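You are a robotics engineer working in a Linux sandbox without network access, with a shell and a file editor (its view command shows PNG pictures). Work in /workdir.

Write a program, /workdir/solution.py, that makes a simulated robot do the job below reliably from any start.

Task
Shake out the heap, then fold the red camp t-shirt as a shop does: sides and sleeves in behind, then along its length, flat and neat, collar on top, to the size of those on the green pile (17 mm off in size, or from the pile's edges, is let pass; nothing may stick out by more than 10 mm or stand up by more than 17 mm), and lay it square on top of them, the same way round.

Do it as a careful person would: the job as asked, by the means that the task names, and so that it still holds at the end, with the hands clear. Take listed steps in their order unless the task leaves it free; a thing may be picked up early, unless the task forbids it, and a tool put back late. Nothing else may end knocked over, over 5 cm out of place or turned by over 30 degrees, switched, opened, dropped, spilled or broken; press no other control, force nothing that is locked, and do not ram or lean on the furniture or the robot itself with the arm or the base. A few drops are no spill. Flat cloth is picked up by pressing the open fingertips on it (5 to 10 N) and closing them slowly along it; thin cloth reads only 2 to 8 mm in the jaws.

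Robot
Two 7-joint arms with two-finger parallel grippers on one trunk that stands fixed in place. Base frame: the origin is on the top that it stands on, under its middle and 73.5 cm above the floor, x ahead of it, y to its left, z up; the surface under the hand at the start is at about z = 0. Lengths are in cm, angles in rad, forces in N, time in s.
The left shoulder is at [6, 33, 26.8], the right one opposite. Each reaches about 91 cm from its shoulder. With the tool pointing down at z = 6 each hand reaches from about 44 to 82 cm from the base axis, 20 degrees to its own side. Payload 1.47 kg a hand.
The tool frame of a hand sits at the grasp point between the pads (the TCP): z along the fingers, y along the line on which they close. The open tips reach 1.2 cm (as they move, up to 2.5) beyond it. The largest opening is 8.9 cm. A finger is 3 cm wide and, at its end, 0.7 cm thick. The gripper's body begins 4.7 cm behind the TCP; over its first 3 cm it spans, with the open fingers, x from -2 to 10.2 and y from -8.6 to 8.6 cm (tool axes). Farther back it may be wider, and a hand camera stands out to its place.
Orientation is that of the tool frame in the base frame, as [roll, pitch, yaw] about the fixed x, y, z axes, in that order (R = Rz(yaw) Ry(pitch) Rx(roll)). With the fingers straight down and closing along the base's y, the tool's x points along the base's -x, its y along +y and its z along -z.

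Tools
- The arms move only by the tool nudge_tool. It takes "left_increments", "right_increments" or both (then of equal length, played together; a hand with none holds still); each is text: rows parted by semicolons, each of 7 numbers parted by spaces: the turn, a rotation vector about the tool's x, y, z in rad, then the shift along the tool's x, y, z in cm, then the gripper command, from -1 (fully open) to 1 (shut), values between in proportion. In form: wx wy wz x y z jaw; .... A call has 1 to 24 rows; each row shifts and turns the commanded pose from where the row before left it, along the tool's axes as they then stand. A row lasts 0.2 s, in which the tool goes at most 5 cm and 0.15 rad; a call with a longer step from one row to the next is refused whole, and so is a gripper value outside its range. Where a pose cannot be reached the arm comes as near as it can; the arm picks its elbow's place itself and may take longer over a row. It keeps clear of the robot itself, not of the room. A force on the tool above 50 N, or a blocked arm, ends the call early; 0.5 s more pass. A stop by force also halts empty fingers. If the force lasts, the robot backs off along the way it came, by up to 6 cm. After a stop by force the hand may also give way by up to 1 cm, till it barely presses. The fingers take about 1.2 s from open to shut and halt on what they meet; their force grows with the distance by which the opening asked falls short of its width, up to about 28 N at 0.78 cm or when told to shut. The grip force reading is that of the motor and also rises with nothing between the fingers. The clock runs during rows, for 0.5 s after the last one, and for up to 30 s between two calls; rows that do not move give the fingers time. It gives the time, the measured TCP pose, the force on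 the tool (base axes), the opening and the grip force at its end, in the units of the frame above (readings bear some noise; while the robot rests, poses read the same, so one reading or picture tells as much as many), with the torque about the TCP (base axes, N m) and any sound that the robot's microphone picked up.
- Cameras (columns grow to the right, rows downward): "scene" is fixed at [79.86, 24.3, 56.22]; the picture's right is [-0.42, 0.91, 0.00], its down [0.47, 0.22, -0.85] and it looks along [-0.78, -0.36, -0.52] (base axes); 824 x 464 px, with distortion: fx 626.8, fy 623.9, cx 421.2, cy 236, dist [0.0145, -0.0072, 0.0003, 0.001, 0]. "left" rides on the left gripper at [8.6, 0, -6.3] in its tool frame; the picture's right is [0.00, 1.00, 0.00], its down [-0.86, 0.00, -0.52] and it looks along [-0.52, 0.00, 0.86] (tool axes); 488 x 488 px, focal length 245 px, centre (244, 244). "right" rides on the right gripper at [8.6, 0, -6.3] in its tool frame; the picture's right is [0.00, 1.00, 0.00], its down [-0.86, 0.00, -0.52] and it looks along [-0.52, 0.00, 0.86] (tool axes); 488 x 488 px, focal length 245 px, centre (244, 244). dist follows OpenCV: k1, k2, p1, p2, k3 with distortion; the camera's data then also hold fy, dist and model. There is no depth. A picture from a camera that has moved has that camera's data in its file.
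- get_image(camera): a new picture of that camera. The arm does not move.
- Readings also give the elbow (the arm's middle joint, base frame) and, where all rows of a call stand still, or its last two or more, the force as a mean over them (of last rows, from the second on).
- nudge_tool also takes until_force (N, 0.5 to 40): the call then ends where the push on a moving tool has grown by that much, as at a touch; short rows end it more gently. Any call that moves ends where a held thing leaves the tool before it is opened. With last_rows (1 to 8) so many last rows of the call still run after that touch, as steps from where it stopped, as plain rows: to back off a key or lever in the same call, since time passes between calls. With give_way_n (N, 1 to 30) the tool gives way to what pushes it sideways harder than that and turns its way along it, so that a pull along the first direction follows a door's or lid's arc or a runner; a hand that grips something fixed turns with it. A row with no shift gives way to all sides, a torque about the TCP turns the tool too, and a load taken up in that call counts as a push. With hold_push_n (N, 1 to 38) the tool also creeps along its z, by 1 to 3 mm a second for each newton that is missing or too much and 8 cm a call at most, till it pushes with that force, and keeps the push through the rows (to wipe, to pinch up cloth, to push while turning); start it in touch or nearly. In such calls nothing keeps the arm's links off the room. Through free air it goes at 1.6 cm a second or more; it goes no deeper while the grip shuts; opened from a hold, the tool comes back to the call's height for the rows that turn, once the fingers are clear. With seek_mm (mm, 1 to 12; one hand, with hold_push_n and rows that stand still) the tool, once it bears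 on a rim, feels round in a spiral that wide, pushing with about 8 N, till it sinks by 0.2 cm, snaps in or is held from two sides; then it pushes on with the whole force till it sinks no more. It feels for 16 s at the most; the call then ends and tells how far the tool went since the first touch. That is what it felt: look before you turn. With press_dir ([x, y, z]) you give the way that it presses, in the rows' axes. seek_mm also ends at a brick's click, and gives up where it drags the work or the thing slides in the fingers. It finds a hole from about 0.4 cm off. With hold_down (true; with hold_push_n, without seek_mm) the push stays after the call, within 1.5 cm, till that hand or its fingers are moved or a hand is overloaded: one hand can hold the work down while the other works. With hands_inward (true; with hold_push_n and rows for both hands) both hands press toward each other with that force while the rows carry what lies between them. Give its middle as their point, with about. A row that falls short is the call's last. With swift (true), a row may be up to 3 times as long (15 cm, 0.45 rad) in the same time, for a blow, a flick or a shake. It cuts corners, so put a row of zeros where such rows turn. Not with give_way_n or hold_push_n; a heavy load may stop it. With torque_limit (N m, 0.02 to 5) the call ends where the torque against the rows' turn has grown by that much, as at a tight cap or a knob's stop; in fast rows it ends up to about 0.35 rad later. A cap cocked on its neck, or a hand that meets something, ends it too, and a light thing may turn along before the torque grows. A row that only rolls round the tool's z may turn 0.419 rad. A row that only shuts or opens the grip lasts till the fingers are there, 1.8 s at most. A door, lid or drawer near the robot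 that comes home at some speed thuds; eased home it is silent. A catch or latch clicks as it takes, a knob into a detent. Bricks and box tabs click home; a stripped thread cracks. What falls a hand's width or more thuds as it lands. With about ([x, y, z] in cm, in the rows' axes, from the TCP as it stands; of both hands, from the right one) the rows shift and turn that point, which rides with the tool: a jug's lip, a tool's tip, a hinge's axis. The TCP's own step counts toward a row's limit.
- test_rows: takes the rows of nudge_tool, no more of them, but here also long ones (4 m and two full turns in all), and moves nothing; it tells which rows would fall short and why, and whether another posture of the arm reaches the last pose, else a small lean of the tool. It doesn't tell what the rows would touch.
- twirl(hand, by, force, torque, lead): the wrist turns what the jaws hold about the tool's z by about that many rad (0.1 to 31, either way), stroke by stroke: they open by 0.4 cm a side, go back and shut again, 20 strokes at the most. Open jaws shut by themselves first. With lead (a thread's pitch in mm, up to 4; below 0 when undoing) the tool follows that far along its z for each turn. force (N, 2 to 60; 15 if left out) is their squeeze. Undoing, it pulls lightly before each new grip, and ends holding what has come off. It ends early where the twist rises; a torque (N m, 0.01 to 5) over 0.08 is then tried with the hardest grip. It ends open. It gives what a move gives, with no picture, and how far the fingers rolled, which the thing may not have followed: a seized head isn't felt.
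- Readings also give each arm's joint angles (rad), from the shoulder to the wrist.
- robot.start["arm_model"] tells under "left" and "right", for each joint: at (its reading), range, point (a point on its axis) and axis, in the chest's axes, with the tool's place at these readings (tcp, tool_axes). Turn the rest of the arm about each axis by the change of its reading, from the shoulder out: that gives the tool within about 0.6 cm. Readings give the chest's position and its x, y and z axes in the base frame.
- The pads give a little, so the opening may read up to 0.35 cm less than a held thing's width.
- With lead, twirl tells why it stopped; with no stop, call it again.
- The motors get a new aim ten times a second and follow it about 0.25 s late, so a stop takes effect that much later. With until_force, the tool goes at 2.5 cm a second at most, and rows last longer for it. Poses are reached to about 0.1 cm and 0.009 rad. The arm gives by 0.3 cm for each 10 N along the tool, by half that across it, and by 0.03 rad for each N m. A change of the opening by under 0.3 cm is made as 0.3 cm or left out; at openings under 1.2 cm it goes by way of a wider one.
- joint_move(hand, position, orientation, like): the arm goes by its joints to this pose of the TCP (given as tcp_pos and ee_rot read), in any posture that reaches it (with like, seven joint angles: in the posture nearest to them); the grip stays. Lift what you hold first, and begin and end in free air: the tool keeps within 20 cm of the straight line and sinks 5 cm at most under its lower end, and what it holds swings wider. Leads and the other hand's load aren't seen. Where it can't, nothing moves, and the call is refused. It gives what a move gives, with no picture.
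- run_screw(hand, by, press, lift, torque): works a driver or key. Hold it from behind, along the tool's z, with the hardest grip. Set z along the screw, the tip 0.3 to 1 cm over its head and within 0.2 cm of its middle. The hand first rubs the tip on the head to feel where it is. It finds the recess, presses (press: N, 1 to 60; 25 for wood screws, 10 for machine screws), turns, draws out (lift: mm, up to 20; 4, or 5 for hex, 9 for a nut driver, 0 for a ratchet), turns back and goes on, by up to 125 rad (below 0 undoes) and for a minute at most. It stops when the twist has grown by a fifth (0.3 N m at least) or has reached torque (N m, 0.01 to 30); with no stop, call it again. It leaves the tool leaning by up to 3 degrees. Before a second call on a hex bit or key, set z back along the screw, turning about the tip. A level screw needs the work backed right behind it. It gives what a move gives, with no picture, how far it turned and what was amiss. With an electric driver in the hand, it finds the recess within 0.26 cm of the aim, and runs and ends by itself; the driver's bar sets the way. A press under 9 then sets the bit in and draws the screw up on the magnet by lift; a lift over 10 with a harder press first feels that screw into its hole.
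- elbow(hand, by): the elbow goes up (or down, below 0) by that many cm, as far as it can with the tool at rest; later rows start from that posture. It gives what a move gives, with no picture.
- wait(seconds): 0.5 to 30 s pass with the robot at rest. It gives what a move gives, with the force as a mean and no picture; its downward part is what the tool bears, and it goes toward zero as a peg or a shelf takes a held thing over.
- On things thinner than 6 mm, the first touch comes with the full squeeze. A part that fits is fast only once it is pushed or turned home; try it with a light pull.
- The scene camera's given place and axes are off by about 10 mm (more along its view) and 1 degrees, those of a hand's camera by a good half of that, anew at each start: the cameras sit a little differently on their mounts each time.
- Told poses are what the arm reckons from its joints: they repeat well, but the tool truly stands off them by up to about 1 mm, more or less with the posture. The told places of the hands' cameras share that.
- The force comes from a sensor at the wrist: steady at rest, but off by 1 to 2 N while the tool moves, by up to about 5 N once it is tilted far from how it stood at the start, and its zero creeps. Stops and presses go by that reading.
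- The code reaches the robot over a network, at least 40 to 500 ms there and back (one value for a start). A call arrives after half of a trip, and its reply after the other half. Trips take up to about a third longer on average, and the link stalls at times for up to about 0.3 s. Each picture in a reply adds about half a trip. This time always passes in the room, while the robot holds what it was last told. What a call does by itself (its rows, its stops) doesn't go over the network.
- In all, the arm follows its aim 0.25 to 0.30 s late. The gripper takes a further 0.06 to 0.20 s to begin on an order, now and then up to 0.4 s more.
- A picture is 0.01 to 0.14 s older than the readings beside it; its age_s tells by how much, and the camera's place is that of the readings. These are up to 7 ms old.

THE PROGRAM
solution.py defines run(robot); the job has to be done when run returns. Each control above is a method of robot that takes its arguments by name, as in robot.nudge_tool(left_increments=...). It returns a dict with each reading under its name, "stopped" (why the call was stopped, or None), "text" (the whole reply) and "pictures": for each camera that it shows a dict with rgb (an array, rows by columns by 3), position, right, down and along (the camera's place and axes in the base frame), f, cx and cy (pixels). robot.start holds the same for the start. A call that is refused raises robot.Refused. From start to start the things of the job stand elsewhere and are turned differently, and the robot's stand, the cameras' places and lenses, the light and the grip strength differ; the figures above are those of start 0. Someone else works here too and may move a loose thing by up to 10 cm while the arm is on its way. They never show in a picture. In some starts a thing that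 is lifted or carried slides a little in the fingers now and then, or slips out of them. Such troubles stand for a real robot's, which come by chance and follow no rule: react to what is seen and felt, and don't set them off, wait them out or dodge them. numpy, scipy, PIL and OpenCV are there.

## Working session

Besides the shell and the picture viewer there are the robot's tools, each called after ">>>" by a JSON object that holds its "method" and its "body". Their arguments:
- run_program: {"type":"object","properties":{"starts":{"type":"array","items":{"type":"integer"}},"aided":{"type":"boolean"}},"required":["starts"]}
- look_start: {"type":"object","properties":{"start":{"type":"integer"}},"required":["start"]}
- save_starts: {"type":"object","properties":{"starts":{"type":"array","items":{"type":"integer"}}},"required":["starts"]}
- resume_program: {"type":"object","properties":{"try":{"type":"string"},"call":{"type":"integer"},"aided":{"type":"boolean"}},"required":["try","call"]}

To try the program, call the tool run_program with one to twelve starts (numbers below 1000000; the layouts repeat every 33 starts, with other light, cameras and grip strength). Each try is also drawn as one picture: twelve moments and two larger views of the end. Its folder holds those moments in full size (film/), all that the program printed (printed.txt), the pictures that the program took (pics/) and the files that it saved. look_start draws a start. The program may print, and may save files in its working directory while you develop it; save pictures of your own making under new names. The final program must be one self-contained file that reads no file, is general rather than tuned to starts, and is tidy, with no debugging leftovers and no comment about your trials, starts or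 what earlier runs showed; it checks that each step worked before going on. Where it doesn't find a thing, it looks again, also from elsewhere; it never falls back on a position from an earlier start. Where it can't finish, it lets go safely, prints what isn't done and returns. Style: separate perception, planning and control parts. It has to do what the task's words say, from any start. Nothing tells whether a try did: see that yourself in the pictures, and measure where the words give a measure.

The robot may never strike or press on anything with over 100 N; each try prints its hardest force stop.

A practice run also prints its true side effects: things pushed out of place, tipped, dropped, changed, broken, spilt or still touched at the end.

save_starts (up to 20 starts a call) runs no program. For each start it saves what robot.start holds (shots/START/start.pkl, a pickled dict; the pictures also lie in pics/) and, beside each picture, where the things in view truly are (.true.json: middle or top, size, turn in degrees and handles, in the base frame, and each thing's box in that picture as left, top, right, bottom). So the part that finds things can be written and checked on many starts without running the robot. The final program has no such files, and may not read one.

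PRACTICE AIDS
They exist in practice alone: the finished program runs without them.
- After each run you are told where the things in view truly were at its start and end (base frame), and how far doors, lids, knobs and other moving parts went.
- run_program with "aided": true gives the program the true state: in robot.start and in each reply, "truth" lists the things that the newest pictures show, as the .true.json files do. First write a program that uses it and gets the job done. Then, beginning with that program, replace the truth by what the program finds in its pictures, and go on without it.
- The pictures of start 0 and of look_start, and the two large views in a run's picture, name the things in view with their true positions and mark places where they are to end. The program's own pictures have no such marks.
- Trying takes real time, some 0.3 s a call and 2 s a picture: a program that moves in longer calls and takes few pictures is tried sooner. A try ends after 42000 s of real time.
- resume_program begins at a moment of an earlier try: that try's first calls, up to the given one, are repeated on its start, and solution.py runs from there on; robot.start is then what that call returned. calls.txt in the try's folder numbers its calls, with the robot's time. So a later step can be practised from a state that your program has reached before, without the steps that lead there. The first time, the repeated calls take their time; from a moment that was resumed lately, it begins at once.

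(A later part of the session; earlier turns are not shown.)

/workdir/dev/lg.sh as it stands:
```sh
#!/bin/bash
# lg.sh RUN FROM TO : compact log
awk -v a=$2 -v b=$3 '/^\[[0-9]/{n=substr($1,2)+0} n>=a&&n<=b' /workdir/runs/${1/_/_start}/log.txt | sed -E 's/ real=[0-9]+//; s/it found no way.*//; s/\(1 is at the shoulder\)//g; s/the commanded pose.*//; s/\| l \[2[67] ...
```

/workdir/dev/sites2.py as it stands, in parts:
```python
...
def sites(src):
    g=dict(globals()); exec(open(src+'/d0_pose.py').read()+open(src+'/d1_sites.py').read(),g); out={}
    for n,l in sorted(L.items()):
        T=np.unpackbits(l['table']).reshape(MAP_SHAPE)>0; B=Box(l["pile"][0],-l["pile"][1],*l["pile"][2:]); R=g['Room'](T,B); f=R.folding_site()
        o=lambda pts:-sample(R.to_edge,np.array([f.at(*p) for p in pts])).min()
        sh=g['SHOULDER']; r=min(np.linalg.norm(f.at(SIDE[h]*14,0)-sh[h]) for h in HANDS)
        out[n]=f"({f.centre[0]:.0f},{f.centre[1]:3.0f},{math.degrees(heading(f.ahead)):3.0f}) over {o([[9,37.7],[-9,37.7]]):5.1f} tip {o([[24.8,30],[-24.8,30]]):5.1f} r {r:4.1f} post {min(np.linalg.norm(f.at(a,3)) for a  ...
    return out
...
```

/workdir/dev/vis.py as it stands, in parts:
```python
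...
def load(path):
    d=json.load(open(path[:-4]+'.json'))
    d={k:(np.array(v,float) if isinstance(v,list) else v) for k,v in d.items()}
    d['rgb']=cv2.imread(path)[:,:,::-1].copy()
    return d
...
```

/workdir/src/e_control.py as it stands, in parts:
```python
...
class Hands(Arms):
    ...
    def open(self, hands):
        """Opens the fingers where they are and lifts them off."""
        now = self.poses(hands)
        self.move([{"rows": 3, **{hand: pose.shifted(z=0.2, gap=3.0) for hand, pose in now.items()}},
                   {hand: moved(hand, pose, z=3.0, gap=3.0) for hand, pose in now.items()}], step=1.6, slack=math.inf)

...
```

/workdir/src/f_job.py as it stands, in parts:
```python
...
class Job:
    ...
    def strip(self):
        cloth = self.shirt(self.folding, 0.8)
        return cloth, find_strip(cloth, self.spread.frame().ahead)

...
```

```bash
cd /workdir; dev/lg.sh 045_202 165 200 | cut -c1-330; dev/lg.sh 045_202 322 350 | cut -c1-330
```

```text
[165] travel/swing t=332.3 | r [33.3,20.3,18.4] F[0.1,-0.1,0.2] g2.04 e50 j-0.0,1.9 
[-] REFUSED joint_move travel/swing left [58, 7, 18] 
[-] REFUSED joint_move travel/swing left [58, 7, 18] 
[-] REFUSED joint_move travel/swing left [58, 7, 18] 
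[-] REFUSED joint_move travel/swing left [58, 7, 18] 
[-] REFUSED joint_move travel/swing left [58, 7, 18] 
[-] REFUSED joint_move travel/swing left [58, 7, 18] 
[-] REFUSED joint_move travel/swing left [58, 7, 18] 
[-] REFUSED joint_move travel/swing left [58, 7, 18] 
[-] REFUSED joint_move travel/swing left [58, 7, 18] 
[166] travel/swing t=335.6 | r [33.8,19.8,18.3] F[0.0,0.0,-0.2] g2.04 e52 j0.0,1.7 
[-] REFUSED joint_move travel/swing left [58, 7, 18] 
[-] REFUSED joint_move travel/swing left [58, 7, 18] 
[-] REFUSED joint_move travel/swing left [58, 7, 18] 
[-] REFUSED joint_move travel/swing left [58, 7, 18] 
[-] REFUSED joint_move travel/swing left [58, 7, 18] 
[-] REFUSED joint_move travel/swing left [58, 7, 18] 
[-] REFUSED joint_move travel/swing left [58, 7, 18] 
[-] REFUSED joint_move travel/swing left [58, 7, 18] 
[-] REFUSED joint_move travel/swing left [58, 7, 18] 
[167] travel/swing t=338.5 | r [35.8,17.6,18.4] F[0.0,0.3,-0.2] g2.04 e52 j0.0,1.6 
[-] REFUSED joint_move travel/swing left [58, 7, 18] 
[-] REFUSED joint_move travel/swing left [58, 7, 18] 
[-] REFUSED joint_move travel/swing left [58, 7, 18] 
[-] REFUSED joint_move travel/swing left [58, 7, 18] 
[-] REFUSED joint_move travel/swing left [58, 7, 18] 
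[-] REFUSED joint_move travel/swing left [58, 7, 18] 
[-] REFUSED joint_move travel/swing left [58, 7, 18] 
[-] REFUSED joint_move travel/swing left [58, 7, 18] 
[-] REFUSED joint_move travel/swing left [32, 22, 18] 
[168] travel/swing t=342.7 | r [57.9,7.3,18.5] F[0.1,-0.1,0.3] g2.04 e46 j0.0,1.5 
[169] travel/swing t=345.2 | l [31.9,21.7,18.5] F[0.4,-0.2,0.1] g2.0 e53 j-0.4,-0.2 | r [57.9,7.3,18.5] F[-0.2,-0.1,0.3] g2.04 e46 j0.0,1.5 
[170] test take/can_reach
[171] take/take t=348.1 | l [31.9,21.8,3.1] F[0.2,-0.3,-0.1] g3.24 e56 j-0.5,-0.3 | r [57.9,7.1,3.0] F[-0.1,-0.1,0.3] g3.72 e42 j-0.0,1.5 
[172] take/take t=351.2 | l [31.1,20.7,2.7] F[1.3,1.8,7.1] g0.29 e56 j-0.5,-0.2 | r [56.9,6.1,2.7] F[1.2,1.1,5.3] g0.2 e43 j-0.0,1.5 
[173] fold_parts/carry t=356.1 | l [23.0,13.6,4.2] F[0.5,-0.7,-0.5] g0.23 e56 j0.3,0.9 | r [35.9,-13.2,4.1] F[0.0,-0.2,0.1] g0.2 e56 j-0.1,1.1 
[174] look left release/peek [[[17.6, 10.9, 0.9], [22.9, 16.6, 2.7], [37.2, -13.6, 1.7], [44.3, -12.5, 1.3]], [47.2, -16.0, -1.9], 0.51, 3.2]
[175] look right release/peek [[[17.6, 10.9, 0.9], [22.9, 16.6, 2.7], [37.2, -13.6, 1.7], [44.3, -12.5, 1.3]], [47.2, -16.0, -1.9], 0.51, 3.2]
[176] test release/can_reach
[177] test release/can_reach
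[178] release/release t=359.3 | l [20.5,11.3,7.1] F[0.5,-0.9,-0.7] g1.96 e57 j0.4,0.9 | r [33.5,-15.3,7.1] F[-0.4,-0.6,0.0] g1.96 e56 j0.0,1.2 
[179] look/travel t=360.6 | l [20.6,11.3,18.2] F[0.5,-0.7,-0.4] g1.96 e55 j0.3,0.6 | r [33.4,-15.3,18.4] F[-0.2,-0.5,-0.5] g1.96 e53 j0.0,1.3 
[180] travel/swing t=363.4 | r [33.5,-15.3,18.4] F[-0.1,-0.4,-0.2] g1.96 e53 j0.0,1.3 
[181] travel/swing t=366.1 | r [30.5,1.9,49.9] F[-0.3,-0.6,0.1] g1.96 e56 j-0.1,1.8 
[182] look right seek/look [[[17.5, 10.8, 1.1], [21.6, 16.3, 1.4], [35.5, -13.9, 2.1], [43.8, -12.7, 1.3]], [47.1, -16.1, -1.9], 0.51, 3.1]
## the width: 0.1 cm off
[183] travel/swing t=369.4 | r [34.4,-17.1,18.4] F[-0.2,-0.1,0.2] g1.96 e50 j0.5,0.8 
[184] travel/swing t=371.7 | l [47.4,-5.6,18.3] F[-0.3,-0.2,-0.8] g1.96 e51 j0.1,-0.4 | r [34.3,-17.1,18.4] F[-0.2,-0.5,0.0] g1.96 e50 j0.5,0.8 
[185] test take/can_reach
[186] take/take t=374.9 | l [47.6,-5.4,3.8] F[0.4,-0.1,-0.5] g4.8 e47 j0.1,-0.5 | r [34.4,-17.2,3.8] F[-0.1,-0.4,-0.1] g4.76 e56 j0.5,-0.2 
[187] take/take t=378.0 | l [45.7,-7.1,2.6] F[1.3,-0.1,3.0] g0.52 e47 j0.1,-0.5 | r [36.3,-15.6,2.6] F[-1.1,-2.3,9.6] g0.44 e55 j0.5,-0.6 
[188] draw_in/carry t=381.8 | l [42.6,-3.6,3.7] F[0.4,-0.7,1.5] g0.52 e50 j0.1,-0.5 | r [33.1,-12.1,3.8] F[0.7,-0.8,2.6] g0.4 e56 j0.5,-0.5 
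[189] test release/can_reach
[190] test release/can_reach
[191] release/release t=384.7 | l [45.5,-0.9,8.7] F[0.1,0.1,-0.7] g2.04 e51 j0.1,-0.5 | r [30.3,-14.6,8.7] F[-0.1,-0.2,0.3] g2.04 e54 j0.7,0.9 
[192] look/travel t=386.1 | l [45.5,-0.8,18.3] F[-0.4,0.1,-0.8] g2.0 e53 j0.1,-0.4 | r [30.2,-14.7,18.4] F[-0.2,-0.1,0.2] g2.04 e49 j0.6,1.0 
[193] travel/swing t=388.3 | r [30.3,-14.6,18.5] F[0.1,-0.3,0.2] g2.04 e49 j0.6,1.0 
[194] travel/swing t=391.0 | r [30.4,1.9,49.9] F[0.2,-0.1,0.4] g2.04 e56 j-0.1,1.8 
[195] look right seek/look [[[21.7, 5.4, 1.3], [26.1, 11.1, 1.4], [32.5, -10.6, 3.8], [41.3, -9.3, 1.8]], [45.2, -13.0, 0.2], 0.39, 4.7]
[196] travel/swing t=395.5 | r [37.9,-17.5,18.5] F[0.2,-0.1,0.3] g2.04 e55 j0.5,-0.6 
[-] REFUSED joint_move travel/swing left [48, -9, 18] 
[-] REFUSED joint_move travel/swing left [48, -9, 18] 
[-] REFUSED joint_move travel/swing left [48, -9, 18] 
[-] REFUSED joint_move travel/swing left [48, -9, 18] 
[-] REFUSED joint_move travel/swing left [48, -9, 18] 
[-] REFUSED joint_move travel/swing left [48, -9, 18] 
[-] REFUSED joint_move travel/swing left [48, -9, 18] 
[-] REFUSED joint_move travel/swing left [48, -9, 18] 
[-] REFUSED joint_move travel/swing left [48, -9, 18] 
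[-] REFUSED joint_move travel/swing left [48, -9, 18] 
[-] REFUSED joint_move travel/swing left [48, -9, 18] 
[-] REFUSED joint_move travel/swing left [48, -9, 18] 
[-] REFUSED joint_move travel/swing left [48, -9, 18] 
[-] REFUSED joint_move travel/swing left [48, -9, 18] 
[-] REFUSED joint_move travel/swing left [48, -9, 18] 
[-] REFUSED joint_move travel/swing left [48, -9, 18] 
[-] REFUSED joint_move travel/swing left [48, -9, 18] 
[-] REFUSED joint_move travel/swing left [48, -9, 18] 
[-] REFUSED joint_move travel/swing left [48, -9, 18] 
[-] REFUSED joint_move travel/swing left [48, -9, 18] 
[-] REFUSED joint_move travel/swing left [48, -9, 18] 
[-] REFUSED joint_move travel/swing left [48, -9, 18] 
[-] REFUSED joint_move travel/swing left [48, -9, 18] 
[-] REFUSED joint_move travel/swing left [48, -9, 18] 
[-] REFUSED joint_move travel/swing left [48, -9, 18] 
[-] REFUSED joint_move travel/swing left [48, -9, 18] 
[-] REFUSED joint_move travel/swing left [48, -9, 18] 
[-] REFUSED joint_move travel/swing left [48, -9, 18] 
[-] REFUSED joint_move travel/swing left [48, -9, 18] 
[-] REFUSED joint_move travel/swing left [48, -9, 18] 
[-] REFUSED joint_move travel/swing left [48, -9, 18] 
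[-] REFUSED joint_move travel/swing left [48, -9, 18] 
[-] REFUSED joint_move travel/swing left [48, -9, 18] 
[-] REFUSED joint_move travel/swing left [48, -9, 18] 
[-] REFUSED joint_move travel/swing left [48, -9, 18] 
[-] REFUSED joint_move travel/swing left [48, -9, 18] 
## Starting again: the arms do not reach
[197] travel/swing t=405.6 
[198] travel/swing t=409.3 | r [29.3,0.3,49.9] F[-0.1,0.0,0.5] g2.04 e56 j0.2,1.5 
[199] look right seek/look [[[21.7, 5.4, 1.3], [26.1, 11.1, 1.4], [32.5, -10.6, 3.8], [41.3, -9.3, 1.8]], [45.2, -13.0, 0.2], 0.39, 4.7]
[200] travel/swing t=413.9 | r [29.6,12.6,18.6] F[0.3,-0.1,0.1] g2.04 e55 j0.1,-0.6 
[322] take/take t=664.2 | l [31.0,20.0,2.7] F[1.9,1.2,6.5] g0.23 e57 j-0.4,-0.2 | r [56.6,5.3,2.7] F[1.1,0.5,5.4] g0.29 e44 j-0.0,1.4 
[323] fold_parts/carry t=668.0 | l [23.2,12.7,4.2] F[0.6,-0.2,-0.7] g0.23 e57 j0.3,0.9 | r [36.9,-13.2,4.2] F[-0.3,0.2,0.1] g0.29 e56 j-0.1,1.1 
[324] look left release/peek [[[17.6, 9.9, 1.8], [22.6, 15.6, 2.4], [38.5, -13.9, 1.9], [44.5, -13.2, 1.6]], [46.7, -16.6, -2.5], 0.5, 3.4]
[325] look right release/peek [[[17.6, 9.9, 1.8], [22.6, 15.6, 2.4], [38.5, -13.9, 1.9], [44.5, -13.2, 1.5]], [46.7, -16.6, -2.5], 0.5, 3.4]
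[326] test release/can_reach
[327] test release/can_reach
[328] release/release t=671.2 | l [20.8,10.5,7.1] F[0.8,-0.3,-0.8] g1.96 e56 j0.4,0.9 | r [34.6,-15.5,7.2] F[0.0,0.0,0.3] g2.04 e56 j-0.0,1.2 
[329] look/travel t=672.7 | l [20.9,10.6,18.2] F[0.6,-0.2,-0.7] g1.96 e55 j0.3,0.6 | r [34.5,-15.5,18.4] F[0.0,-0.1,0.0] g2.04 e54 j0.0,1.3 
[330] travel/swing t=675.4 | r [34.5,-15.5,18.4] F[0.1,0.0,0.1] g2.04 e54 j0.0,1.3 
[331] travel/swing t=678.8 | r [30.4,1.9,49.9] F[-0.1,0.2,0.3] g2.04 e56 j-0.1,1.8 
[332] look right seek/look [[[17.6, 9.9, 1.8], [21.5, 15.3, 0.9], [37.6, -14.1, 2.1], [44.5, -13.2, 1.5]], [46.7, -16.6, -2.5], 0.51, 3.8]
## the width: 0.3 cm off
[333] travel/swing t=682.9 | r [35.0,-17.9,18.4] F[-0.3,-0.3,0.0] g2.04 e50 j0.5,0.7 
[334] travel/swing t=686.0 | l [48.0,-5.7,18.4] F[0.3,0.7,-0.7] g1.96 e51 j0.0,-0.4 | r [35.0,-17.9,18.4] F[-0.3,-0.4,0.0] g2.04 e50 j0.5,0.7 
[335] test take/can_reach
[336] take/take t=688.9 | l [47.9,-5.9,3.8] F[0.5,0.5,-0.3] g4.76 e47 j0.1,-0.5 | r [34.9,-18.0,3.7] F[-0.2,0.0,0.2] g4.76 e56 j0.5,-0.3 
[337] take/take t=692.5 | l [46.0,-7.8,2.7] F[1.1,2.0,4.9] g0.48 e47 j0.1,-0.5 | r [36.8,-16.3,2.7] F[-0.9,0.2,3.6] g0.44 e56 j0.5,-0.5 
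[338] draw_in/carry t=696.0 | l [42.4,-3.7,3.7] F[0.8,-0.2,1.3] g0.48 e50 j0.1,-0.5 | r [33.0,-12.4,3.8] F[0.6,-1.2,3.5] g0.44 e56 j0.6,-0.4 
[339] test release/can_reach
[340] test release/can_reach
[341] release/release t=700.2 | l [45.3,-1.0,8.6] F[0.6,-0.1,-0.6] g2.0 e51 j0.1,-0.5 | r [30.3,-14.9,8.7] F[0.0,-0.1,0.0] g2.04 e52 j-1.3,-0.5 
[342] travel/raise_elbows t=702.1 | l [45.3,-1.0,8.6] F[0.4,0.5,-0.9] g2.0 e51 j0.1,-0.5 | r [30.4,-14.9,8.7] F[-0.2,-0.2,0.1] g2.04 e56 j-1.0,-1.5 
[343] look/travel t=703.5 | l [45.2,-1.0,18.4] F[1.1,0.2,-0.9] g2.0 e54 j0.1,-0.4 | r [30.3,-15.0,18.4] F[0.0,-0.1,0.0] g2.04 e56 j-0.7,-1.3 
[344] travel/swing t=705.7 | r [30.3,-14.9,18.4] F[0.0,0.2,0.3] g2.04 e56 j-0.7,-1.3 
[345] travel/swing t=710.5 | r [30.4,1.9,49.9] F[-0.1,0.0,0.4] g2.04 e56 j-0.2,1.8 
[346] look right seek/look [[[21.8, 4.5, 1.8], [25.8, 10.2, 0.9], [34.5, -10.9, 3.1], [41.4, -9.3, 1.7]], [44.6, -13.8, 0.2], 0.39, 4.8]
[347] travel/swing t=715.0 | r [38.1,-17.7,18.4] F[0.1,-0.3,0.2] g2.04 e55 j0.5,-0.6 
[-] REFUSED joint_move travel/swing left [48, -8, 18] 
[-] REFUSED joint_move travel/swing left [48, -8, 18] 
[-] REFUSED joint_move travel/swing left [48, -8, 18] 
[-] REFUSED joint_move travel/swing left [48, -8, 18] 
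[-] REFUSED joint_move travel/swing left [48, -8, 18] 
[-] REFUSED joint_move travel/swing left [48, -8, 18] 
[-] REFUSED joint_move travel/swing left [48, -8, 18] 
[-] REFUSED joint_move travel/swing left [48, -8, 18] 
[-] REFUSED joint_move travel/swing left [48, -8, 18] 
[-] REFUSED joint_move travel/swing left [48, -8, 18] 
[-] REFUSED joint_move travel/swing left [48, -8, 18] 
[-] REFUSED joint_move travel/swing left [48, -8, 18] 
[-] REFUSED joint_move travel/swing left [48, -8, 18] 
[-] REFUSED joint_move travel/swing left [48, -8, 18] 
[-] REFUSED joint_move travel/swing left [48, -8, 18] 
[-] REFUSED joint_move travel/swing left [48, -8, 18] 
[-] REFUSED joint_move travel/swing left [48, -8, 18] 
[-] REFUSED joint_move travel/swing left [48, -8, 18] 
[-] REFUSED joint_move travel/swing left [48, -8, 18] 
[-] REFUSED joint_move travel/swing left [48, -8, 18] 
[-] REFUSED joint_move travel/swing left [48, -8, 18] 
[-] REFUSED joint_move travel/swing left [48, -8, 18] 
[-] REFUSED joint_move travel/swing left [48, -8, 18] 
[-] REFUSED joint_move travel/swing left [48, -8, 18] 
[-] REFUSED joint_move travel/swing left [48, -8, 18] 
[-] REFUSED joint_move travel/swing left [48, -8, 18] 
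[-] REFUSED joint_move travel/swing left [48, -8, 18] 
[-] REFUSED joint_move travel/swing left [48, -8, 18] 
[-] REFUSED joint_move travel/swing left [48, -8, 18] 
[-] REFUSED joint_move travel/swing left [48, -8, 18] 
[-] REFUSED joint_move travel/swing left [48, -8, 18] 
[-] REFUSED joint_move travel/swing left [48, -8, 18] 
[-] REFUSED joint_move travel/swing left [48, -8, 18] 
[-] REFUSED joint_move travel/swing left [48, -8, 18] 
[-] REFUSED joint_move travel/swing left [48, -8, 18] 
[-] REFUSED joint_move travel/swing left [48, -8, 18] 
## Starting again: the arms do not reach
[348] travel/swing t=724.6 
## CAP
```

```bash
cd /workdir; cat dev/sites.py; cat dev/sites2.py; python3 - <<'E'
import pickle,glob,numpy as np,math
for f in sorted(glob.glob('runs/04[15]_*/rec.pkl')):
    r=pickle.load(open(f,'rb')); n=r[0]['notes']; s=int(f.split('start')[1].split('/')[0])
    if 'airing' in n:
        a=n['airing']; fo=n.get('folding')
        end=a['centre']+(-28)*np.array([-a['ahead'][1],a['ahead'][0]])+16*a['ahead']
        print(f,s%33,a['centre'],round(math.degrees(math.atan2(*a['ahead'][::-1]))),'end',end.round(1),round(np.linalg.norm(end-[6,-33]),1), fo and (fo['centre'],round(math.degrees(math.atan2(*fo['ahead'][::-1])))))
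E
```

```text
import sys,time; sys.path.insert(0,'/workdir/dev')
from sh import *
exec("".join(open(f'/workdir/src/{n}.py').read() for n in ('d0_pose','d1_sites')))
L=pickle.load(open('/workdir/dev/layouts.pkl','rb')); ims=[]
for n in map(int,sys.argv[1:]):
    l=L[n]; T=np.unpackbits(l['table']).reshape(MAP_SHAPE)>0; B=Box(l["pile"][0],-l["pile"][1],*l["pile"][2:]); t=time.time(); R=Room(T,B); a,f=R.airing_site(),R.folding_site()
    print(n,a.centre,round(math.degrees(heading(a.ahead))),f.centre,round(math.degrees(heading(f.ahead))),round(time.time()-t,1))
    im=np.zeros(MAP_SHAPE+(3,),np.uint8); im[T]=(90,140,180); im[R.to_pile<0]=(60,160,60); im[R.to_robot<0]=255
    for F,pts,c in ((a,mirrored([[26,-1],[18,31]]),(255,0,0)),(f,OUTLINE-[0,2],(0,0,255))):
        cv2.polylines(im,[to_cell(np.array([F.at(*p) for p in pts])).round().astype(np.int32)],True,c,3)
    cv2.putText(im,str(n),(600,430),0,1.8,(0,255,255),3); ims.append(im)
mont(ims,4,470,'/workdir/dev/m.png')
import sys,time; sys.path.insert(0,'/workdir/dev')
from sh import *
L=pickle.load(open('/workdir/dev/layouts.pkl','rb'))
def sites(src):
    g=dict(globals()); exec(open(src+'/d0_pose.py').read()+open(src+'/d1_sites.py').read(),g); out={}
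    for n,l in sorted(L.items()):
        T=np.unpackbits(l['table']).reshape(MAP_SHAPE)>0; B=Box(l["pile"][0],-l["pile"][1],*l["pile"][2:]); R=g['Room'](T,B); f=R.folding_site()
        o=lambda pts:-sample(R.to_edge,np.array([f.at(*p) for p in pts])).min()
        sh=g['SHOULDER']; r=min(np.linalg.norm(f.at(SIDE[h]*14,0)-sh[h]) for h in HANDS)
        out[n]=f"({f.centre[0]:.0f},{f.centre[1]:3.0f},{math.degrees(heading(f.ahead)):3.0f}) over {o([[9,37.7],[-9,37.7]]):5.1f} tip {o([[24.8,30],[-24.8,30]]):5.1f} r {r:4.1f} post {min(np.linalg.norm(f.at(a,3)) for a in range(-15,16)):4.1f} pile {sample(R.to_pile,np.array([f.at(*p) for p in OUTLINE-[0,2]])).min():4.1f}"
    return out
a,b=sites('/workdir/old/src_041'),sites('/workdir/src')
for n in a: print(n,a[n],'|',b[n] if a[n]!=b[n] else 'same')
runs/041_start132/rec.pkl 0 [ 22. -23.] 0 end [ 38. -51.] 36.7 (array([18., -1.]), 0)
runs/041_start136/rec.pkl 4 [13.  6.] -28 end [ 14.  -26.2] 10.5 (array([23.,  9.]), -40)
runs/041_start137/rec.pkl 5 [ 24. -20.] 0 end [ 40. -48.] 37.2 (array([20., -2.]), 0)
runs/041_start141/rec.pkl 9 [ 27. -14.] 0 end [ 43. -42.] 38.1 (array([ 26., -10.]), 0)
runs/041_start144/rec.pkl 12 [ 15. -32.] 0 end [ 31. -60.] 36.8 (array([ 21., -24.]), 4)
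runs/041_start148/rec.pkl 16 [ 27. -14.] 0 end [ 43. -42.] 38.1 (array([ 26., -11.]), -4)
runs/041_start150/rec.pkl 18 [ 14. -29.] 0 end [ 30. -57.] 33.9 (array([18., -7.]), 0)
runs/041_start156/rec.pkl 24 [ 27. -13.] 0 end [ 43. -41.] 37.9 (array([ 27., -11.]), -4)
runs/041_start157/rec.pkl 25 [ 15. -29.] 0 end [ 31. -57.] 34.7 (array([ 21., -12.]), 4)
runs/041_start160/rec.pkl 28 [25. -1.] 0 end [ 41. -29.] 35.2 (array([21., -4.]), 0)
runs/041_start162/rec.pkl 30 [ 17. -27.] 0 end [ 33. -55.] 34.8 (array([17.,  0.]), -16)
runs/041_start163/rec.pkl 31 [14. -7.] 24 end [ 40.  -26.1] 34.7 (array([20., -3.]), -44)
runs/045_start169/rec.pkl 4 [13.  6.] -32 end [ 11.7 -26.2] 8.9 None
runs/045_start177/rec.pkl 12 [ 15. -32.] 0 end [ 31. -60.] 36.8 (array([ 17., -27.]), 8)
runs/045_start183/rec.pkl 18 [ 14. -29.] 0 end [ 30. -57.] 33.9 (array([13., -7.]), -4)
runs/045_start185/rec.pkl 20 [ 16. -28.] 0 end [ 32. -56.] 34.7 (array([16., -2.]), -4)
runs/045_start186/rec.pkl 21 [ 16. -28.] 0 end [ 32. -56.] 34.7 (array([16., -1.]), -12)
runs/045_start190/rec.pkl 25 [ 15. -29.] 0 end [ 31. -57.] 34.7 (array([ 18., -10.]), 0)
runs/045_start196/rec.pkl 31 [14. -7.] 24 end [ 40.  -26.1] 34.7 (array([19., -3.]), -44)
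runs/045_start197/rec.pkl 32 [ 20. -25.] 0 end [ 36. -53.] 36.1 (array([ 21., -23.]), 8)
runs/045_start202/rec.pkl 4 [13.  6.] -28 end [ 14.  -26.2] 10.5 (array([21., 11.]), -44)
runs/045_start210/rec.pkl 12 [ 15. -32.] 0 end [ 31. -60.] 36.8 (array([ 17., -27.]), 4)
runs/045_start216/rec.pkl 18 [ 14. -29.] 0 end [ 30. -57.] 33.9 (array([13., -7.]), -4)
runs/045_start223/rec.pkl 25 [ 15. -29.] 0 end [ 31. -57.] 34.7 (array([ 18., -10.]), 0)
```

```bash
cd /workdir; python3 dev/sites.py $(seq 0 32) > /tmp/sites.txt; python3 - <<'E'
import re,math,numpy as np
for l in open('/tmp/sites.txt'):
    v=[float(x) for x in re.findall(r'-?\d+\.?\d*',l)]
    c=np.array(v[1:3]); t=math.radians(v[3]); a=np.array([math.cos(t),math.sin(t)]); p=np.array([-a[1],a[0]])
    e=c-28*p+16*a
    print(l.strip(),'end',e.round(1),round(np.linalg.norm(e-[6,-33]),1))
E
python3 dev/sites.py 4 31 12 25 18 21 14 15
```

```text
0 [ 21. -22.] 4 [18. -1.] 0 1.1 end [ 38.9 -48.8] 36.5
1 [26. -4.] 0 [21. -2.] 0 1.0 end [ 42. -32.] 36.0
2 [ 17. -21.] 8 [16. -1.] 0 1.1 end [ 36.7 -46.5] 33.6
3 [ 23. -22.] 0 [ 25. -12.] 0 1.1 end [ 39. -50.] 37.1
4 [13.  6.] -28 [16.  5.] -28 0.8 end [ 14.  -26.2] 10.5
5 [ 25. -19.] 0 [21. -2.] 0 0.8 end [ 41. -47.] 37.7
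6 [26. -4.] 0 [21. -2.] 0 0.8 end [ 42. -32.] 36.0
7 [27. -8.] 0 [24. -5.] 0 0.7 end [ 43. -36.] 37.1
8 [26. -4.] 0 [21. -2.] 0 0.8 end [ 42. -32.] 36.0
9 [ 27. -14.] 0 [26. -9.] 0 0.7 end [ 43. -42.] 38.1
10 [ 27. -15.] 0 [ 23. -21.] 12 0.8 end [ 43. -43.] 38.3
11 [26. -4.] 0 [23. -4.] 0 0.9 end [ 42. -32.] 36.0
12 [ 15. -32.] 0 [ 17. -27.] 8 0.7 end [ 31. -60.] 36.8
13 [ 23. -22.] 0 [21. -4.] -4 0.7 end [ 39. -50.] 37.1
14 [ 23. -23.] 0 [ 27. -12.] 0 0.7 end [ 39. -51.] 37.6
15 [ 29. -33.] 8 [ 26. -22.] 12 0.8 end [ 48.7 -58.5] 49.8
16 [ 27. -15.] 0 [ 26. -13.] 0 1.0 end [ 43. -43.] 38.3
17 [ 27. -12.] 0 [ 26. -13.] 0 0.8 end [ 43. -40.] 37.7
18 [ 14. -29.] 0 [13. -7.] -4 1.0 end [ 30. -57.] 33.9
19 [27. -8.] 0 [ 27. -10.] 0 1.2 end [ 43. -36.] 37.1
20 [ 17. -27.] 0 [17. -2.] -4 0.9 end [ 33. -55.] 34.8
21 [ 16. -28.] 0 [16. -1.] -12 0.7 end [ 32. -56.] 34.7
4 [13.  6.] -28 [16.  5.] -28 0.8
31 [14. -7.] 24 [20. -2.] -44 0.7
12 [ 15. -32.] 0 [ 17. -27.] 8 0.8
25 [ 15. -29.] 0 [18. -9.] 0 0.7
18 [ 14. -29.] 0 [13. -7.] -4 0.7
21 [ 16. -28.] 0 [16. -1.] -12 0.7
14 [ 23. -23.] 0 [ 27. -12.] 0 0.8
15 [ 29. -33.] 8 [ 26. -22.] 12 0.7Traceback (most recent call last):
  File "/workdir/dev/sites.py", line 6, in <module>
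    l=L[n]; T=np.unpackbits(l['table']).reshape(MAP_SHAPE)>0; B=Box(l["pile"][0],-l["pile"][1],*l["pile"][2:]); t=time.time(); R=Room(T,B); a,f=R.airing_site(),R.folding_site()
      ~^^^
KeyError: 22
```

View /workdir/dev/m.png

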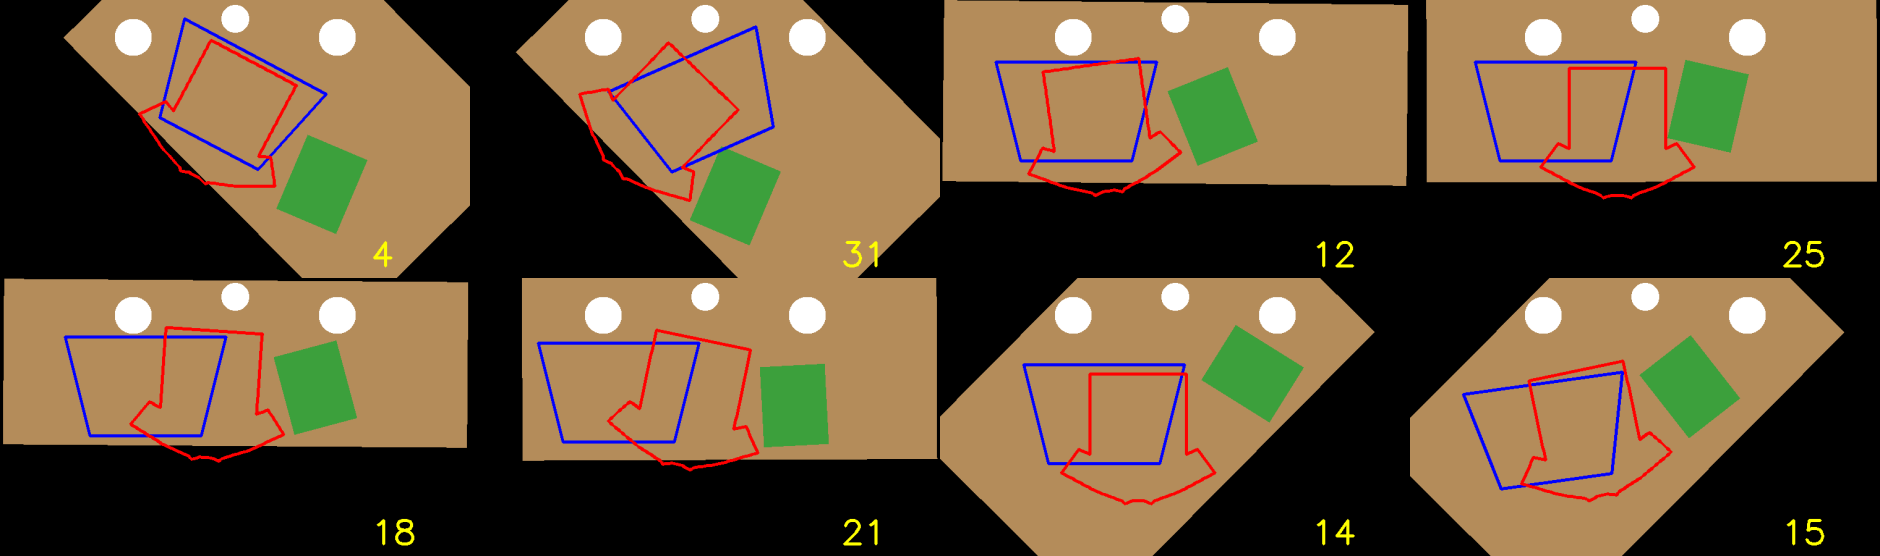

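```bash
cd /workdir; dev/lg.sh 045_177 132 150 | uniq | cut -c1-300; echo; dev/lg.sh 045_177 368 401 | uniq | cut -c1-260
```

```text
[132] pull_sleeves/carry t=283.6 | l [41.8,-4.2,3.0] F[0.1,-0.2,0.4] g0.27 e51 j0.0,0.9 | r [49.9,-41.0,3.2] F[-0.8,-0.7,0.6] g0.34 e54 j0.0,-0.3 
[133] stretch/carry t=285.7 | l [41.6,-2.9,3.2] F[-0.1,0.0,-0.1] g0.27 e51 j0.0,0.9 | r [50.4,-43.0,3.3] F[-0.9,-0.1,0.7] g0.34 e53 j-0.0,-0.3 STOP stopped in row 7 (right hand): the force on the tool changed by as much as was asked; 
[134] stretch/carry t=287.2 | l [41.4,-2.6,3.2] F[0.3,-0.1,0.2] g0.27 e52 j0.0,0.9 | r [50.5,-43.6,3.2] F[-0.9,-0.2,0.9] g0.34 e53 j-0.0,-0.3 STOP stopped in row 4 (right hand): the force on the tool changed by as much as was asked; 
[135] stretch/carry t=288.8 | l [41.3,-2.0,3.2] F[0.4,-1.0,-0.3] g0.27 e52 j0.0,0.9 | r [50.7,-44.5,3.2] F[-1.1,-0.8,0.8] g0.34 e53 j-0.0,-0.4 STOP stopped in row 4 (right hand): the force on the tool changed by as much as was asked; 
[136] stretch/carry t=290.2 | l [41.4,-1.8,3.2] F[0.4,-1.4,-0.3] g0.27 e52 j0.0,0.9 | r [50.7,-44.9,3.2] F[-0.8,0.2,1.1] g0.34 e53 j-0.0,-0.4 STOP stopped in row 2 (right hand): the force on the tool changed by as much as was asked; 
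[137] test release/can_reach
[138] test release/can_reach
[139] release/release t=292.9 | l [41.0,0.6,6.1] F[0.0,-0.1,-0.3] g2.05 e53 j0.0,0.9 | r [51.2,-49.0,6.2] F[-0.6,-0.5,0.3] g2.01 e53 j-0.0,-0.5 
[140] look/travel t=294.3 | l [41.1,0.7,18.5] F[-0.3,-0.2,-0.6] g2.05 e56 j0.0,0.9 | r [51.1,-48.9,18.5] F[-0.9,-0.6,-0.2] g2.01 e56 j-0.0,-0.5 
[141] travel/swing t=296.8 | r [51.2,-48.9,18.5] F[-0.6,-0.5,0.1] g2.01 e56 j-0.0,-0.5 
[142] travel/swing t=298.7 | r [29.9,-25.2,49.9] F[-0.4,0.0,0.6] g2.01 e52 j0.0,0.2 
[143] look right seek/look [[[17.1, -42.8, 1.3], [12.5, -13.3, 1.3], [42.6, -0.4, 0.3], [52.8, -44.7, 0.9]], [54.6, -22.7, -1.5], 0.94, 1.9]
## laid out: 1.00 sleeves 0.72, length 1.008
[144] look right seek/look [[[17.1, -42.8, 1.3], [12.5, -13.3, 1.3], [42.6, -0.4, 0.3], [52.8, -44.7, 0.9]], [54.6, -22.7, -1.5], 0.94, 1.9]
[145] travel/swing t=301.5 | r [49.0,-45.1,18.5] F[-0.4,-0.7,0.4] g2.01 e56 j-0.0,-0.4 
[-] REFUSED joint_move travel/swing left [20, -42, 18] 
[-] REFUSED joint_move travel/swing left [22, -42, 18] 
[146] travel/swing t=309.2 | l [22.2,-41.8,18.3] F[-0.1,-0.5,-0.6] g2.05 e41 j0.1,1.3 | r [49.0,-45.1,18.5] F[-0.2,-0.2,0.5] g2.01 e56 j-0.0,-0.4 
[147] test take/can_reach
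[148] take/take t=311.3 | l [22.2,-42.0,3.4] F[-0.8,1.6,6.1] g3.34 e35 j0.1,1.3 | r [49.0,-45.2,3.0] F[-1.1,-0.2,1.1] g3.69 e54 j-0.0,-0.4 
## Starting again: a finger has met something hard
[149] put_down/travel t=312.9 | l [22.1,-41.8,17.7] F[-0.6,-0.2,-0.3] g3.31 e41 j0.1,1.3 | r [48.9,-45.2,18.6] F[-1.3,-0.3,0.8] g3.65 e56 j-0.0,-0.4 
[150] travel/swing t=316.6 | r [48.9,-45.2,18.5] F[-0.6,-0.9,0.3] g3.69 e56 j-0.0,-0.4 

[368] test release/can_reach
[369] release/release t=790.5 | l [41.8,1.3,6.1] F[0.1,-0.6,-0.5] g1.98 e53 j0.0,0.8 | r [49.1,-49.7,6.1] F[-0.8,-0.5,1.2] g1.98 e54 j-0.1,-0.5 
[370] look/travel t=792.6 | l [41.9,1.3,18.5] F[0.2,-0.4,-0.2] g1.98 e56 j0.0,0.8 | r [49.3,-49.8,18.5] F[-0.8,-0.7,0.8] g1.98 e56 j-0.1,-0.5 
[371] travel/swing t=795.0 | r [49.3,-49.7,18.5] F[-0.7,-0.9,1.0] g1.98 e56 j-0.1,-0.5 
[372] travel/swing t=797.0 | r [30.0,-25.2,49.9] F[-1.1,-0.2,1.0] g1.98 e52 j0.0,0.2 
[373] look right seek/look [[[17.1, -41.9, 1.2], [12.9, -10.8, 0.8], [41.8, -0.3, 0.2], [51.4, -46.8, 0.7]], [54.9, -20.7, -1.9], 0.94, 2.3]
## laid out: 1.00 sleeves 0.77, length 1.001
[374] look right seek/look [[[17.1, -41.9, 1.2], [12.9, -10.8, 0.8], [41.8, -0.3, 0.2], [51.4, -46.8, 0.7]], [54.9, -20.7, -1.9], 0.94, 2.3]
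[375] travel/swing t=800.6 | r [49.6,-46.5,18.5] F[-1.0,-0.4,0.9] g1.98 e56 j-0.0,-0.4 
[-] REFUSED joint_move travel/swing left [20, -41, 18] 
[-] REFUSED joint_move travel/swing left [22, -40, 18] 
[376] travel/swing t=807.5 | l [22.6,-40.1,18.3] F[0.1,-0.5,0.1] g1.98 e41 j0.1,1.3 | r [49.6,-46.5,18.5] F[-0.9,-0.7,1.1] g1.98 e56 j-0.0,-0.4 
[377] test take/can_reach
[378] take/take t=810.5 | l [22.7,-40.3,3.3] F[0.1,0.3,4.1] g3.27 e35 j0.1,1.2 | r [49.7,-46.6,3.2] F[-1.1,-0.6,1.2] g3.72 e53 j-0.0,-0.4 
[379] take/take t=813.6 | l [22.5,-39.2,2.8] F[0.4,-1.6,4.9] g0.0 e37 j0.1,1.2 | r [49.7,-45.1,2.7] F[-0.7,-1.8,5.8] g0.23 e53 j-0.0,-0.4 
[380] take/open t=817.1 | l [22.5,-39.0,5.2] F[0.1,-0.4,-0.1] g3.0 e38 j0.1,1.2 | r [49.5,-45.0,5.4] F[-1.1,-0.6,1.5] g3.0 e54 j-0.0,-0.4 
[381] look/travel t=819.2 | l [22.5,-39.0,18.2] F[0.0,-0.2,-0.1] g2.96 e41 j0.1,1.3 | r [49.6,-45.0,18.5] F[-1.4,-0.7,1.3] g3.0 e56 j-0.0,-0.4 
[382] travel/swing t=822.9 | r [49.6,-45.0,18.5] F[-1.8,-0.8,1.4] g3.0 e56 j-0.0,-0.4 
[383] travel/swing t=824.9 | r [30.0,-25.2,49.9] F[-0.9,-0.4,0.9] g3.0 e52 j0.0,0.2 
[384] look right seek/look [[[17.1, -42.4, 1.0], [12.7, -11.0, 0.8], [42.0, -0.6, 0.1], [51.5, -45.7, 0.8]], [54.8, -20.8, -2.2], 0.94, 2.2]
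[385] travel/swing t=827.2 | r [49.6,-45.5,18.5] F[-1.5,-1.3,1.3] g3.0 e56 j-0.0,-0.4 
[-] REFUSED joint_move travel/swing left [20, -41, 18] 
[-] REFUSED joint_move travel/swing left [22, -40, 18] 
[386] travel/swing t=834.5 | l [22.6,-40.1,18.4] F[-0.2,0.1,-0.1] g3.0 e41 j0.1,1.3 | r [49.5,-45.5,18.5] F[-1.0,-1.0,1.4] g3.0 e56 j-0.0,-0.4 
[387] test take/can_reach
[388] take/take t=836.6 | l [22.7,-40.3,3.4] F[-0.4,0.6,4.4] g3.8 e35 j0.1,1.2 | r [49.5,-45.4,3.1] F[-1.2,-0.5,1.2] g4.22 e53 j-0.0,-0.4 
[389] take/take t=839.8 | l [22.5,-38.9,2.9] F[0.7,-1.7,5.6] g0.0 e37 j0.1,1.2 | r [49.5,-43.6,2.7] F[-0.8,-1.7,6.1] g0.27 e53 j-0.0,-0.4 
[390] take/open t=847.1 | l [22.4,-38.7,5.3] F[0.2,-0.9,-0.6] g3.04 e38 j0.1,1.2 | r [49.4,-43.5,5.4] F[-1.1,-0.9,1.5] g3.0 e54 j-0.0,-0.3 
[391] look/travel t=849.2 | l [22.3,-38.7,18.3] F[-0.3,0.1,-0.1] g3.04 e42 j0.1,1.3 | r [49.3,-43.6,18.5] F[-1.0,-0.5,1.1] g3.0 e56 j-0.0,-0.3 
[392] travel/swing t=853.2 | r [49.3,-43.6,18.5] F[-1.1,-0.1,1.3] g3.0 e56 j-0.0,-0.3 
[393] travel/swing t=855.2 | r [29.9,-25.1,49.9] F[-1.2,-0.8,0.9] g3.0 e52 j0.0,0.2 
[394] look right seek/look [[[17.2, -42.9, 1.0], [12.5, -11.5, 0.8], [42.0, -0.6, 0.1], [51.8, -45.3, 0.7]], [54.7, -20.8, -2.3], 0.94, 2.2]
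[395] travel/swing t=857.6 | r [49.5,-44.8,18.4] F[-0.6,-1.2,1.1] g3.0 e56 j-0.0,-0.4 
[-] REFUSED joint_move travel/swing left [20, -41, 18] 
[-] REFUSED joint_move travel/swing left [22, -40, 18] 
[396] travel/swing t=865.6 | l [22.8,-40.2,18.3] F[0.1,-0.1,-0.2] g3.04 e41 j0.1,1.3 | r [49.5,-44.8,18.5] F[-0.9,-0.8,1.0] g3.0 e56 j-0.0,-0.4 
[397] test take/can_reach
[398] take/take t=867.8 | l [22.7,-40.4,3.4] F[-0.3,1.3,5.5] g4.29 e35 j0.1,1.2 | r [49.5,-44.8,3.1] F[-1.2,-0.4,1.5] g4.71 e53 j-0.0,-0.4 
[399] take/take t=870.9 | l [22.3,-38.8,2.8] F[0.4,-1.5,6.2] g0.0 e38 j0.1,1.2 | r [49.4,-42.7,2.7] F[-0.7,-2.2,6.9] g0.42 e53 j-0.0,-0.3 
[400] take/open t=879.2 | l [22.2,-38.6,5.2] F[0.1,-0.3,-0.1] g3.04 e39 j0.1,1.2 | r [49.2,-42.5,5.4] F[-1.2,-0.4,1.3] g2.96 e54 j-0.0,-0.3 
## Starting again: the fingers do not get hold of the cloth
[401] put_down/travel t=881.3 | l [22.2,-38.7,18.3] F[0.2,-0.5,-0.1] g3.04 e42 j0.1,1.3 | r [49.2,-42.5,18.4] F[-1.4,-0.9,1.3] g2.96 e56 j-0.0,-0.3 
```

```bash
cd /workdir; dev/lg.sh 045_216 72 88 | uniq | cut -c1-300; echo; grep -n "first side" runs/045_start186/log.txt; grep -B1 -A22 "first side: 0.3" runs/045_start186/log.txt | uniq | cut -c1-260
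```

```text
[72] trail/carry t=159.8 | r [29.7,-56.9,4.5] F[-0.1,0.5,0.7] g0.31 e48 j-1.6,-1.6 
[73] travel/raise_elbows t=161.5 | r [29.8,-56.8,4.5] F[-0.2,0.3,0.4] g0.31 e56 j-1.3,-2.1 
[74] travel/swing t=164.8 | l [22.0,-19.0,41.9] F[-0.1,-0.1,0.3] g1.95 e54 j-0.0,1.4 | r [29.8,-56.9,4.5] F[-0.1,0.3,0.3] g0.31 e56 j-1.3,-2.1 
[75] look left take_far_tip/look [[[17.4, -33.3, 2.3], [27.7, -56.6, 1.8], [32.1, -36.4, 0.1], [29.9, -54.6, 2.2]], [37.4, -40.3, 1.3], 0.28, 5.4]
[76] travel/raise_elbows t=166.4 | l [22.1,-18.9,41.9] F[0.1,0.0,0.0] g1.95 e54 j-0.0,1.4 | r [29.8,-56.8,4.5] F[-0.1,0.2,0.4] g0.31 e56 j-1.3,-2.1 
[77] travel/swing t=168.7 | l [19.4,-33.5,18.4] F[0.0,-0.2,-0.2] g1.95 e43 j0.0,0.2 | r [29.8,-56.9,4.5] F[-0.1,0.3,0.2] g0.31 e56 j-1.3,-2.1 
[78] test take/can_reach l (row 1: the arm would meet the robot's body; short by 1.5 cm and 0.0 rad; another posture of the arm reaches t
[79] travel/raise_elbows t=170.0 | l [19.4,-33.5,18.5] F[0.1,-0.2,0.0] g1.95 e43 j0.0,0.2 | r [29.8,-56.8,4.5] F[-0.1,0.2,0.3] g0.31 e56 j-1.3,-2.1 
[80] travel/swing t=171.8 | l [19.4,-33.5,18.5] F[0.0,0.0,0.2] g1.95 e43 j-0.0,1.0 | r [29.8,-56.8,4.5] F[-0.2,0.3,0.4] g0.31 e56 j-1.3,-2.1 
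[81] test take/can_reach l (row 2: the arm would meet the robot's body; short by 0.4 cm and 0.0 rad; another posture of the arm reaches t
[82] travel/raise_elbows t=173.1 | l [19.4,-33.5,18.5] F[0.3,0.0,0.0] g1.95 e43 j-0.0,1.0 | r [29.8,-56.8,4.5] F[-0.2,0.3,0.4] g0.31 e56 j-1.3,-2.1 
[83] travel/swing t=175.8 | l [19.4,-33.5,18.5] F[0.0,0.0,0.1] g1.95 e43 j0.1,-0.6 | r [29.8,-56.8,4.5] F[-0.2,0.2,0.4] g0.31 e56 j-1.3,-2.1 
[84] test take/can_reach l (row 1: the arm would meet the robot's body; short by 1.7 cm and 0.0 rad; another posture of the arm reaches t
## Starting again: the arms do not reach
[85] put_down/open t=178.4 | l [19.4,-33.5,18.5] F[0.0,-0.1,0.0] g1.95 e43 j0.1,-0.6 | r [29.8,-56.9,7.5] F[-0.1,-0.2,0.0] g2.94 e55 j-1.1,-2.0 
[86] travel/raise_elbows t=179.6 | l [19.4,-33.5,18.5] F[0.0,-0.1,0.2] g1.95 e43 j0.1,-0.6 | r [29.8,-56.9,7.5] F[0.0,-0.1,0.2] g2.94 e56 j-1.0,-2.1 
[87] put_down/travel t=180.9 | l [19.4,-33.5,18.5] F[0.2,-0.3,0.0] g1.95 e43 j0.1,-0.6 | r [29.8,-56.8,18.6] F[0.1,0.0,0.1] g2.94 e54 j-0.8,-2.0 
[88] travel/swing t=184.4 | r [29.8,-56.8,18.5] F[0.0,0.0,0.1] g2.94 e54 j-0.8,-2.0 

253:## the first side: 0.3 cm off
255:## the first side: 0.4 cm off
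270:## the first side: 0.5 cm off
[251] look right seek/look [[[13.4, -3.2, 1.9], [16.4, 14.8, 1.3], [50.7, 18.1, 0.5], [46.7, -0.9, 2.2]], [54.7, -6.9, -1.4], 0.75, 2.4]
## the first side: 0.3 cm off
[252] look right seek/look [[[13.4, -3.2, 1.9], [16.4, 14.8, 1.3], [50.7, 18.1, 0.5], [46.7, -0.9, 2.2]], [54.7, -6.9, -1.4], 0.75, 2.4]
## the first side: 0.4 cm off
[253] travel/swing t=494.7 real=7929 | l [27.1,46.9,30.6] F[0.5,-0.6,0.6] g2.01 e51 j0.0,0.0 | r [27.0,-46.9,30.5] F[0.0,0.5,-0.2] g2.05 e51 j0.0,0.0 
[254] travel/swing t=496.7 real=7930 | l [19.1,14.2,18.5] F[0.5,-0.4,0.3] g2.01 e47 j0.4,0.4 | r [27.0,-47.0,30.5] F[0.3,0.6,-0.4] g2.05 e51 j0.0,0.0 
[255] test take/can_reach
[256] take/take t=498.6 real=7939 | l [19.0,14.3,3.1] F[0.6,-0.4,0.5] g3.33 e55 j0.7,0.4 | r [27.0,-47.0,30.5] F[0.4,0.2,0.0] g2.05 e51 j0.0,0.0 
[257] take/take t=501.6 real=7988 | l [18.8,12.7,2.7] F[0.7,2.5,10.4] g0.26 e56 j0.7,0.5 | r [27.0,-47.0,30.5] F[0.4,0.3,-0.2] g2.05 e51 j0.0,0.0 
[258] fold_parts/carry t=504.5 real=8031 | l [16.9,1.2,4.2] F[0.5,-0.4,0.6] g0.26 e52 j1.0,1.6 | r [27.0,-47.0,30.5] F[0.3,0.5,-0.2] g2.05 e51 j0.0,0.0 
[259] look left release/peek [[[13.4, -3.2, 1.9], [14.1, 3.6, 3.1], [45.6, 16.7, 0.5], [46.7, -0.8, 2.2]], [54.9, -6.9, -1.2], 0.63, 3.4]
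[260] test release/can_reach
[261] release/release t=506.7 real=8061 | l [16.3,-1.9,7.2] F[0.6,-0.5,0.4] g2.01 e51 j1.0,1.6 | r [27.0,-47.0,30.5] F[0.5,0.3,-0.4] g2.05 e51 j0.0,0.0 
[262] travel/raise_elbows t=507.9 real=8063 | l [16.3,-1.9,7.2] F[0.4,-0.4,0.6] g2.01 e53 j0.6,1.5 | r [27.0,-47.0,30.5] F[0.3,0.3,-0.3] g2.05 e51 j0.0,0.0 
[263] look/travel t=509.2 real=8064 | l [16.3,-1.9,18.2] F[0.4,-0.1,0.2] g2.01 e55 j0.7,1.3 | r [27.0,-47.0,30.5] F[0.5,0.5,0.0] g2.05 e51 j0.0,0.0 
[264] travel/swing t=511.5 real=8066 | l [27.0,47.0,30.4] F[0.3,-0.3,0.3] g2.01 e51 j0.0,0.0 | r [27.0,-46.9,30.5] F[0.2,0.4,-0.4] g2.05 e51 j0.0,0.0 
[265] travel/swing t=514.4 real=8069 | l [27.1,47.0,30.5] F[0.3,-0.3,0.5] g2.01 e51 j0.0,0.0 | r [28.9,-3.8,49.9] F[0.3,0.5,-0.5] g2.05 e56 j0.4,1.1 
[266] look right seek/look [[[13.4, -3.2, 1.9], [13.5, 2.1, 2.0], [45.6, 16.7, 0.5], [46.7, -0.8, 2.2]], [54.9, -6.9, -1.2], 0.63, 2.9]
## the first side: 0.5 cm off
[267] travel/swing t=516.8 real=8072 | l [27.1,47.0,30.5] F[0.3,-0.5,0.5] g2.01 e51 j0.0,0.0 | r [27.0,-47.1,30.5] F[0.4,0.3,-0.4] g2.05 e51 j0.0,-0.0 
[268] travel/swing t=518.8 real=8073 | l [48.5,12.5,18.5] F[0.2,-0.5,0.3] g2.01 e56 j0.1,0.3 | r [27.0,-47.1,30.4] F[0.4,0.3,-0.3] g2.05 e51 j0.0,-0.0 
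[269] test take/can_reach
[270] take/take t=520.7 real=8080 | l [48.4,12.5,3.1] F[0.4,-0.5,0.7] g3.7 e53 j0.0,0.3 | r [27.0,-47.1,30.4] F[0.5,0.4,-0.3] g2.05 e51 j0.0,-0.0 
[271] take/take t=523.7 real=8133 | l [48.4,10.9,2.7] F[0.4,1.5,7.3] g0.23 e52 j0.0,0.3 | r [27.0,-47.1,30.4] F[0.4,0.5,0.0] g2.05 e51 j0.0,-0.0 
```

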